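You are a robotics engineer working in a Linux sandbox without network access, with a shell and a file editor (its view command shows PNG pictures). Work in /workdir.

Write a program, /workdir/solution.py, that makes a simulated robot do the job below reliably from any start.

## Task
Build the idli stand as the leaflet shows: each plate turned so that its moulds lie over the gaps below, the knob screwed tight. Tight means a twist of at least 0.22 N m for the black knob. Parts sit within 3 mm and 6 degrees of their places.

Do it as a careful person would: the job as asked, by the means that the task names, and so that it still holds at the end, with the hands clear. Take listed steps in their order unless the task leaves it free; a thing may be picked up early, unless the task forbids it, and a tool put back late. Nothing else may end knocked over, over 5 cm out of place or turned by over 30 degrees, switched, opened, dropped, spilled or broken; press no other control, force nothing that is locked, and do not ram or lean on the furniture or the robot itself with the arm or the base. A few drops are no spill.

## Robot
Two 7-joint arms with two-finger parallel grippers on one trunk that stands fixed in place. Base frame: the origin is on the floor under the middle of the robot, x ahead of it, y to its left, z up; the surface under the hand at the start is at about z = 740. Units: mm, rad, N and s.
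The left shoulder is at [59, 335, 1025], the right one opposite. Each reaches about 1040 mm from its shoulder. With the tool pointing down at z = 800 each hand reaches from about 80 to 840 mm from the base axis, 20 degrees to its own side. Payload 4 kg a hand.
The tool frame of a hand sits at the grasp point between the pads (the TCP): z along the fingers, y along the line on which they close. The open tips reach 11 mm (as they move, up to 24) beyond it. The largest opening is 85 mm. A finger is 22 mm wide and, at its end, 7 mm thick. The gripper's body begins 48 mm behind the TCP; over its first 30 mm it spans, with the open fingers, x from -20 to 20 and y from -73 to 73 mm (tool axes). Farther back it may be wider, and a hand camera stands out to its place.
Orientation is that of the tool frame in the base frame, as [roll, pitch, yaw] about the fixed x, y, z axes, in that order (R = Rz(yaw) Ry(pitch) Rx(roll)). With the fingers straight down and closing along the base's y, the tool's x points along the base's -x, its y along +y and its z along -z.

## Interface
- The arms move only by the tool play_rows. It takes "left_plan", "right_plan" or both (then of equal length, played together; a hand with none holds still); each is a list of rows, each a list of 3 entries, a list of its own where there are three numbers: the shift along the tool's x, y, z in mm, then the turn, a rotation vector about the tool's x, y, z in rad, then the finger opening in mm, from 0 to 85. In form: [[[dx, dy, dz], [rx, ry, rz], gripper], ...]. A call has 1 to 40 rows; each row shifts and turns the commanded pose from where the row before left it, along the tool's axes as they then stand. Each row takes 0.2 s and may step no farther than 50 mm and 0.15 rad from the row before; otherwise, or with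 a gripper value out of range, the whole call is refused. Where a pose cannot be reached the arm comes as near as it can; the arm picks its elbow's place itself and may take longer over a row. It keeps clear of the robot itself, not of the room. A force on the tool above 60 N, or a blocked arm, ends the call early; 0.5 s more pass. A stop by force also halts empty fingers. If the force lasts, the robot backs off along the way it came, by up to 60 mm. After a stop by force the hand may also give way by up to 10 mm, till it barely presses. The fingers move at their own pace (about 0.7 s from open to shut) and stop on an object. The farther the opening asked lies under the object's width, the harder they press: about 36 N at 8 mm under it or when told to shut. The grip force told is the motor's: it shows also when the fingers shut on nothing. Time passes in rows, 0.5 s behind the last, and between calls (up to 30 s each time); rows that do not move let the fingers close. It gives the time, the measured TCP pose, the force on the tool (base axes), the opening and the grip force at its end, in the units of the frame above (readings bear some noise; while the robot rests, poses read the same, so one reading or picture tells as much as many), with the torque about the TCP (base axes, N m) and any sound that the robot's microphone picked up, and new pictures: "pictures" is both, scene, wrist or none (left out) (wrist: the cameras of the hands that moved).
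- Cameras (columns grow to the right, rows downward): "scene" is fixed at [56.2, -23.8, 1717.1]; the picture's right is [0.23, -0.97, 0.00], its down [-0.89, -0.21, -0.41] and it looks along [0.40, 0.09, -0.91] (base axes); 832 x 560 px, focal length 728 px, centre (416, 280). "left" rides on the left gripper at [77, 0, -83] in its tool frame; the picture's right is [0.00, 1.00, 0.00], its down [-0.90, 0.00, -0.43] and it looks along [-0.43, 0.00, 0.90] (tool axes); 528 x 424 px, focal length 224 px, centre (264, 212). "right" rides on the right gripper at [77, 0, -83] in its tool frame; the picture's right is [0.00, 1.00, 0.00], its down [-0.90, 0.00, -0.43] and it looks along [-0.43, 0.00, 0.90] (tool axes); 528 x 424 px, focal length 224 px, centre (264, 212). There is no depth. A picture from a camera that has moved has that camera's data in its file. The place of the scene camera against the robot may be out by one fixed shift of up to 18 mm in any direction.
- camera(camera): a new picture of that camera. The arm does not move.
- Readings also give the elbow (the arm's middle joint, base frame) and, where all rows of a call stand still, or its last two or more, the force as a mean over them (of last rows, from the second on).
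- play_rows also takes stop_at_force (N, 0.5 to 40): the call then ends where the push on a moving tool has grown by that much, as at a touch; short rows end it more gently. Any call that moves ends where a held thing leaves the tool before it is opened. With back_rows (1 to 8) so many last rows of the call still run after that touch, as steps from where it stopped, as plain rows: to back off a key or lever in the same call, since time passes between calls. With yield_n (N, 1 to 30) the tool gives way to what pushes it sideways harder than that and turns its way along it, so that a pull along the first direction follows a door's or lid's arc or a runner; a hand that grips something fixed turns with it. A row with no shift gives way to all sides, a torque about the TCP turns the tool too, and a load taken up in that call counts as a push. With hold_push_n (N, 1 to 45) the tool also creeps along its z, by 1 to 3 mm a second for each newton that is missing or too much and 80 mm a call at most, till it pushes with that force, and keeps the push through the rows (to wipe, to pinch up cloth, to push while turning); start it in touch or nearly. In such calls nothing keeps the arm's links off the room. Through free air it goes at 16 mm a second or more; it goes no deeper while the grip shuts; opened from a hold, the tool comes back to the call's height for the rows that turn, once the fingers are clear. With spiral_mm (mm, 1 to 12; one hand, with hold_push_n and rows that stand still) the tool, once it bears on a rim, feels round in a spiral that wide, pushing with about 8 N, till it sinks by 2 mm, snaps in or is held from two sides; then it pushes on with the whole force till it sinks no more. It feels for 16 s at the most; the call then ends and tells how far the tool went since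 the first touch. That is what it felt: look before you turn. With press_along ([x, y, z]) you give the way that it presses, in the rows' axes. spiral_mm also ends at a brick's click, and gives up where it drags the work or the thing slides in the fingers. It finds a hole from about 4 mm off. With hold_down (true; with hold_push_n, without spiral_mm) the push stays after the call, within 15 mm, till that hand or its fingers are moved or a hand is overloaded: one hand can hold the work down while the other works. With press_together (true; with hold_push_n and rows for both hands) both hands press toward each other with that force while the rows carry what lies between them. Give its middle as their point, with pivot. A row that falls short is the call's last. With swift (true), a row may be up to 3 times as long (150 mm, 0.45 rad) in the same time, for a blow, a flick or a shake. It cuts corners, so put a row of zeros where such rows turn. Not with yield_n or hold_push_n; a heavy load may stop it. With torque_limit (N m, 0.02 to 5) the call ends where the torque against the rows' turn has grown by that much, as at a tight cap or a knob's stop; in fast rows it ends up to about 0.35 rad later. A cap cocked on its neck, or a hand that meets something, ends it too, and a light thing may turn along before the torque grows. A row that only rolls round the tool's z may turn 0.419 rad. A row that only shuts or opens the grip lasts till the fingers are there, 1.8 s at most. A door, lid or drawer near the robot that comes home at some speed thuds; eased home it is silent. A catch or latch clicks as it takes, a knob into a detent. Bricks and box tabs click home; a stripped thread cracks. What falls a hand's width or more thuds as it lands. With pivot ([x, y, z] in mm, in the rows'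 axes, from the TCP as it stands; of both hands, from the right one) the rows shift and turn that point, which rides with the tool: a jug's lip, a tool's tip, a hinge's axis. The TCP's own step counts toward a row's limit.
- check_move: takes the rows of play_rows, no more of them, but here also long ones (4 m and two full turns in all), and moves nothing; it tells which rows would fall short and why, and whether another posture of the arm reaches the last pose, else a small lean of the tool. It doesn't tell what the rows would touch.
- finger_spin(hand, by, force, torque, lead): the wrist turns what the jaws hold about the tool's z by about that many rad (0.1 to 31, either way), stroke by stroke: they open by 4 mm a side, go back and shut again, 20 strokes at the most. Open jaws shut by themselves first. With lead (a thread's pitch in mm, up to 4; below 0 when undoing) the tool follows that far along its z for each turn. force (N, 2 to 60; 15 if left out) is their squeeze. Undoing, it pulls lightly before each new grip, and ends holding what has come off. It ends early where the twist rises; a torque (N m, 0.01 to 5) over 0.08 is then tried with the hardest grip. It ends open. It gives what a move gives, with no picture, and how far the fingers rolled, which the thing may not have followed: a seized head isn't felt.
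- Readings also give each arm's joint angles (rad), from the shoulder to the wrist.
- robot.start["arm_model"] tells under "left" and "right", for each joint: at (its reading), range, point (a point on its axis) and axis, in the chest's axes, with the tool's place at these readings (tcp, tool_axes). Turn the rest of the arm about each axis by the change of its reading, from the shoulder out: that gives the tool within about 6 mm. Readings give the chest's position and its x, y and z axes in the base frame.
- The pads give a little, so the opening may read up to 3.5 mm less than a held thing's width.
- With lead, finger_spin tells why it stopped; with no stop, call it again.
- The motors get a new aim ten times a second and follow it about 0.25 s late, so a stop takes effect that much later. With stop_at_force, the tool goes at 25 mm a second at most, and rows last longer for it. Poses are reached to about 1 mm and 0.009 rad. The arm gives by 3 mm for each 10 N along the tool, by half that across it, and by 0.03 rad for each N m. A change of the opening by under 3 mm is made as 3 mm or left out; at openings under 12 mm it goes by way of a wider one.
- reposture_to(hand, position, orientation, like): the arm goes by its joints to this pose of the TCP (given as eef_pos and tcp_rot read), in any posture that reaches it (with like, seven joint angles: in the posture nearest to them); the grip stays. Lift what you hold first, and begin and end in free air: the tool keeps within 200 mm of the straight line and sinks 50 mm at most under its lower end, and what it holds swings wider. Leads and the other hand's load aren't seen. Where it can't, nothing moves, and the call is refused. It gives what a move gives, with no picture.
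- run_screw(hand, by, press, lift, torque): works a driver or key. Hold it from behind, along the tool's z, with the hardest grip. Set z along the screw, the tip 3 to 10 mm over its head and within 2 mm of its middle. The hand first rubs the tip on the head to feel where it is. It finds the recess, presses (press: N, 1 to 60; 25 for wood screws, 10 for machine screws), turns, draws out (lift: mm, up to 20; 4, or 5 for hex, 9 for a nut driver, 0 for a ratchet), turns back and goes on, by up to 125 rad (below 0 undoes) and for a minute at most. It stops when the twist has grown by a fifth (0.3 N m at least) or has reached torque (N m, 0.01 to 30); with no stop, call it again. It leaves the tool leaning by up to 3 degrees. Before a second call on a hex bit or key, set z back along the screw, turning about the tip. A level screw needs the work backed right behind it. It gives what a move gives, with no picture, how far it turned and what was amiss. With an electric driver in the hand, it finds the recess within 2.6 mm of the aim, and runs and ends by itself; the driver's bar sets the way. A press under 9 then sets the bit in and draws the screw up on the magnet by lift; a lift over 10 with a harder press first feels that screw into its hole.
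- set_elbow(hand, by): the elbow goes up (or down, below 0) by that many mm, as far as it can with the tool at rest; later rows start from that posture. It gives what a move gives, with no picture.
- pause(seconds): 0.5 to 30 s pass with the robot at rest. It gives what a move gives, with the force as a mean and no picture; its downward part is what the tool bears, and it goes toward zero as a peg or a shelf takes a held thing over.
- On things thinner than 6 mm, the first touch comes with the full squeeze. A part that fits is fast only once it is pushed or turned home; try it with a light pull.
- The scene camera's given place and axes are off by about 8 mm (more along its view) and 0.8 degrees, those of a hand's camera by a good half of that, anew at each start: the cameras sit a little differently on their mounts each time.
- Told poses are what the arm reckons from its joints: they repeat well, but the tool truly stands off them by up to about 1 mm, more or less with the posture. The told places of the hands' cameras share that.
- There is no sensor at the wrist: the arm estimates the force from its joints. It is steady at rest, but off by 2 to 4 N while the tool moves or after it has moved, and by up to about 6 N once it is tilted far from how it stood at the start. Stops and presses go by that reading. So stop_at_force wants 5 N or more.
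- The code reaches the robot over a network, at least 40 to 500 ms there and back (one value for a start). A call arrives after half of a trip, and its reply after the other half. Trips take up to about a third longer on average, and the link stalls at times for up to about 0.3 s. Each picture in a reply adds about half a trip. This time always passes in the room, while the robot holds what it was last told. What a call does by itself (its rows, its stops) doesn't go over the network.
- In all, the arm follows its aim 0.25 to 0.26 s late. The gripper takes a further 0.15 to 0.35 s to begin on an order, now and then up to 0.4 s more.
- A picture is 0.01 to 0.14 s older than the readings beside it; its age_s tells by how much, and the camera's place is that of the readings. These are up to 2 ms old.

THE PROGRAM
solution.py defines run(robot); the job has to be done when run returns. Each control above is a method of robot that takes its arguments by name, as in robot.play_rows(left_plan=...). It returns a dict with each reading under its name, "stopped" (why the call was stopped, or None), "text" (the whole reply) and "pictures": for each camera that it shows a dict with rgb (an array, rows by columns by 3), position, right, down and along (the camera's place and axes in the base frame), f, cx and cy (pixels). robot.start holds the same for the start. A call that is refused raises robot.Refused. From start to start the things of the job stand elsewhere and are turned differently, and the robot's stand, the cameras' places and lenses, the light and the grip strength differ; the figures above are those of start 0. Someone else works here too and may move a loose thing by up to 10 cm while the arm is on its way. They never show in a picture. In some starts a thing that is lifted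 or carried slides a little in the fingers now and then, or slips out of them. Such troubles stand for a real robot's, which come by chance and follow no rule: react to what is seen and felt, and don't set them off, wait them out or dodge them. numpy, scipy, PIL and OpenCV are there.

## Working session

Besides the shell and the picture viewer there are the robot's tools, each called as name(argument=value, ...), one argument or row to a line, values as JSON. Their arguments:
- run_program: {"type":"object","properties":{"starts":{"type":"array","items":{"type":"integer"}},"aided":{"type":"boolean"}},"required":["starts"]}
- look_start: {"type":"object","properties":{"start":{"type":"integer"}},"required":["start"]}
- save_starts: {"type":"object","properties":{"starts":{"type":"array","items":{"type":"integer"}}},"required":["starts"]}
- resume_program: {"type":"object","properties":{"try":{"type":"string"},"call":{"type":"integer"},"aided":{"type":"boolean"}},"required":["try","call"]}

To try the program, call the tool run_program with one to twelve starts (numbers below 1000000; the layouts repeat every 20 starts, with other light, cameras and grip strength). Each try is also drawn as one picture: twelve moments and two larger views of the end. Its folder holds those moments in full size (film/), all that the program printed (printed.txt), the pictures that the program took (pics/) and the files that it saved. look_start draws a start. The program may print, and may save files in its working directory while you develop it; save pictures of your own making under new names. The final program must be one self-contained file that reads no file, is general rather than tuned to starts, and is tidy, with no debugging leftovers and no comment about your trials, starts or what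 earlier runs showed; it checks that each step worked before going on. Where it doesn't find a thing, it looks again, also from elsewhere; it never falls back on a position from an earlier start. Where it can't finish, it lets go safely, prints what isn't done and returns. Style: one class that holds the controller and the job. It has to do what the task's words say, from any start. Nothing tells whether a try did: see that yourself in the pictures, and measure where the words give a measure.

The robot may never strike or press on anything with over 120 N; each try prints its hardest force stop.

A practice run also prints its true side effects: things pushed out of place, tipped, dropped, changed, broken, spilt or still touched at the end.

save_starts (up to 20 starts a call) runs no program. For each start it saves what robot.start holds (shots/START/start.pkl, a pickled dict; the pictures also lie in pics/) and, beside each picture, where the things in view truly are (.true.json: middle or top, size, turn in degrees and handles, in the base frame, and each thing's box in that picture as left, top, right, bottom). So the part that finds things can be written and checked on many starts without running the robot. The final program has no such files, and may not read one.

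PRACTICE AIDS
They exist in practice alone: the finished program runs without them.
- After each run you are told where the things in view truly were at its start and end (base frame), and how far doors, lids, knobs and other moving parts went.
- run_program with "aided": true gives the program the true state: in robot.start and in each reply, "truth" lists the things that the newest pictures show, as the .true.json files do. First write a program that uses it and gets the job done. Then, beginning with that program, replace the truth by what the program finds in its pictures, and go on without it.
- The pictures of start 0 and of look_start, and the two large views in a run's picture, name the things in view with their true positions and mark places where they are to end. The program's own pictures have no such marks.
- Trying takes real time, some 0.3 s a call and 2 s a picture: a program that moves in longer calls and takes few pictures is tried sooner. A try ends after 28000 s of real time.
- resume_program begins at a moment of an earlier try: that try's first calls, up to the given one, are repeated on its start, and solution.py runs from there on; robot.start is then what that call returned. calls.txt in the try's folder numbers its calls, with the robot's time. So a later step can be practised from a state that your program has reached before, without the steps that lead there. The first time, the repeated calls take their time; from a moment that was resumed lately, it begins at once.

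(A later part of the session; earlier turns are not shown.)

View /workdir/dev/o.png

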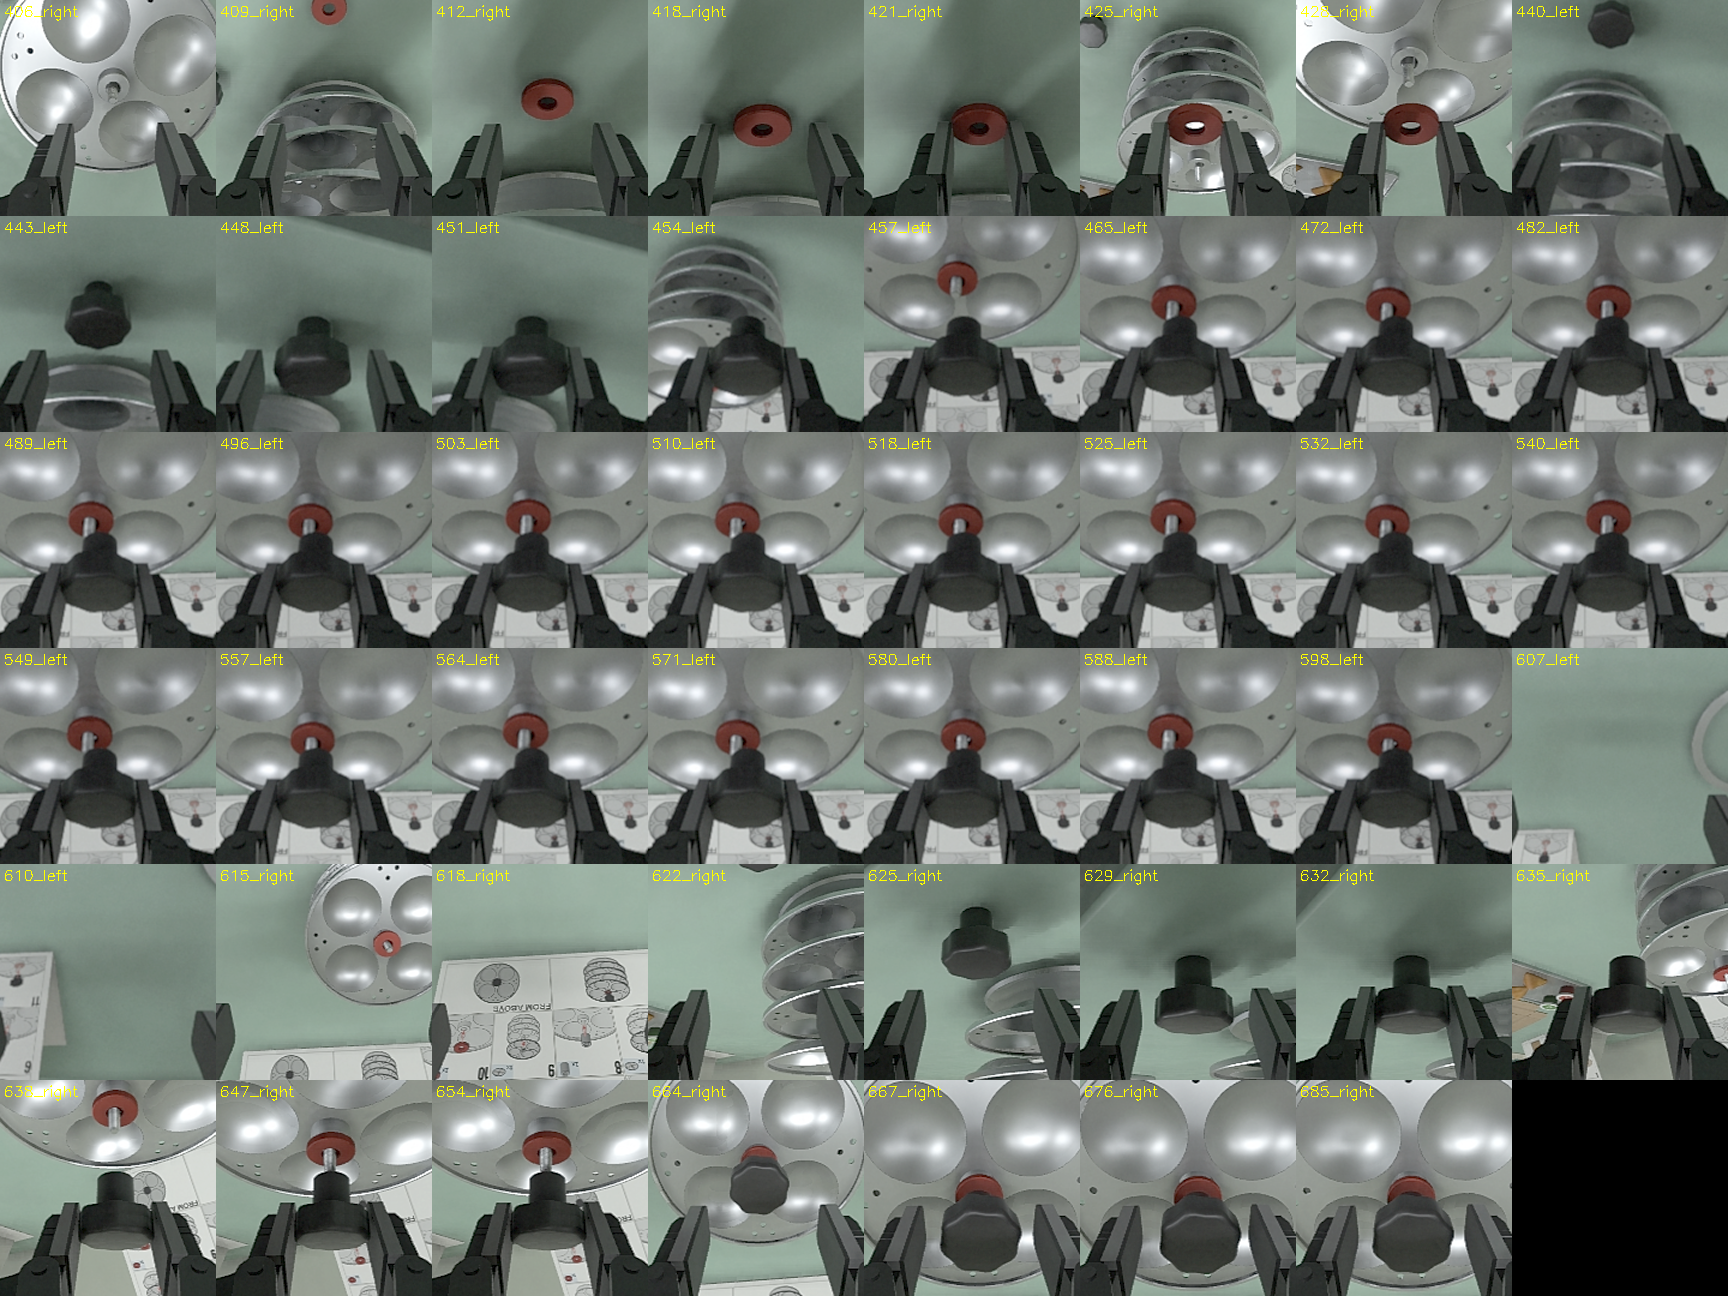

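```bash
cd /workdir; md5sum solution.py dev/final.py runs/035_start200/solution.py runs/036_start999991/solution.py; python -m pyflakes solution.py 2>&1 | head; grep -c "^class " solution.py; grep -n "print(" solution.py; grep -n -i "start [0-9]\|trial\|debug\|truth\|earlier run" solution.py; cat runs/03[56]_*/printed.txt | grep -o "0\.[0-9]*" | sort | sed -n '1p;$p'
```

```text
46d0a88f6682a36551bc4d2e8999567d  solution.py
46d0a88f6682a36551bc4d2e8999567d  dev/final.py
46d0a88f6682a36551bc4d2e8999567d  runs/035_start200/solution.py
46d0a88f6682a36551bc4d2e8999567d  runs/036_start999991/solution.py
python3.13: No module named pyflakes
1
1267:            print("The idli stand is built and its knob is tight, at about %.2f N m." % self.build())
1269:            print("Not finished: %s.  Still to do: %s." % (trouble, ", ".join(self.to_do + ["tighten the knob"])))
0.32
0.50
```

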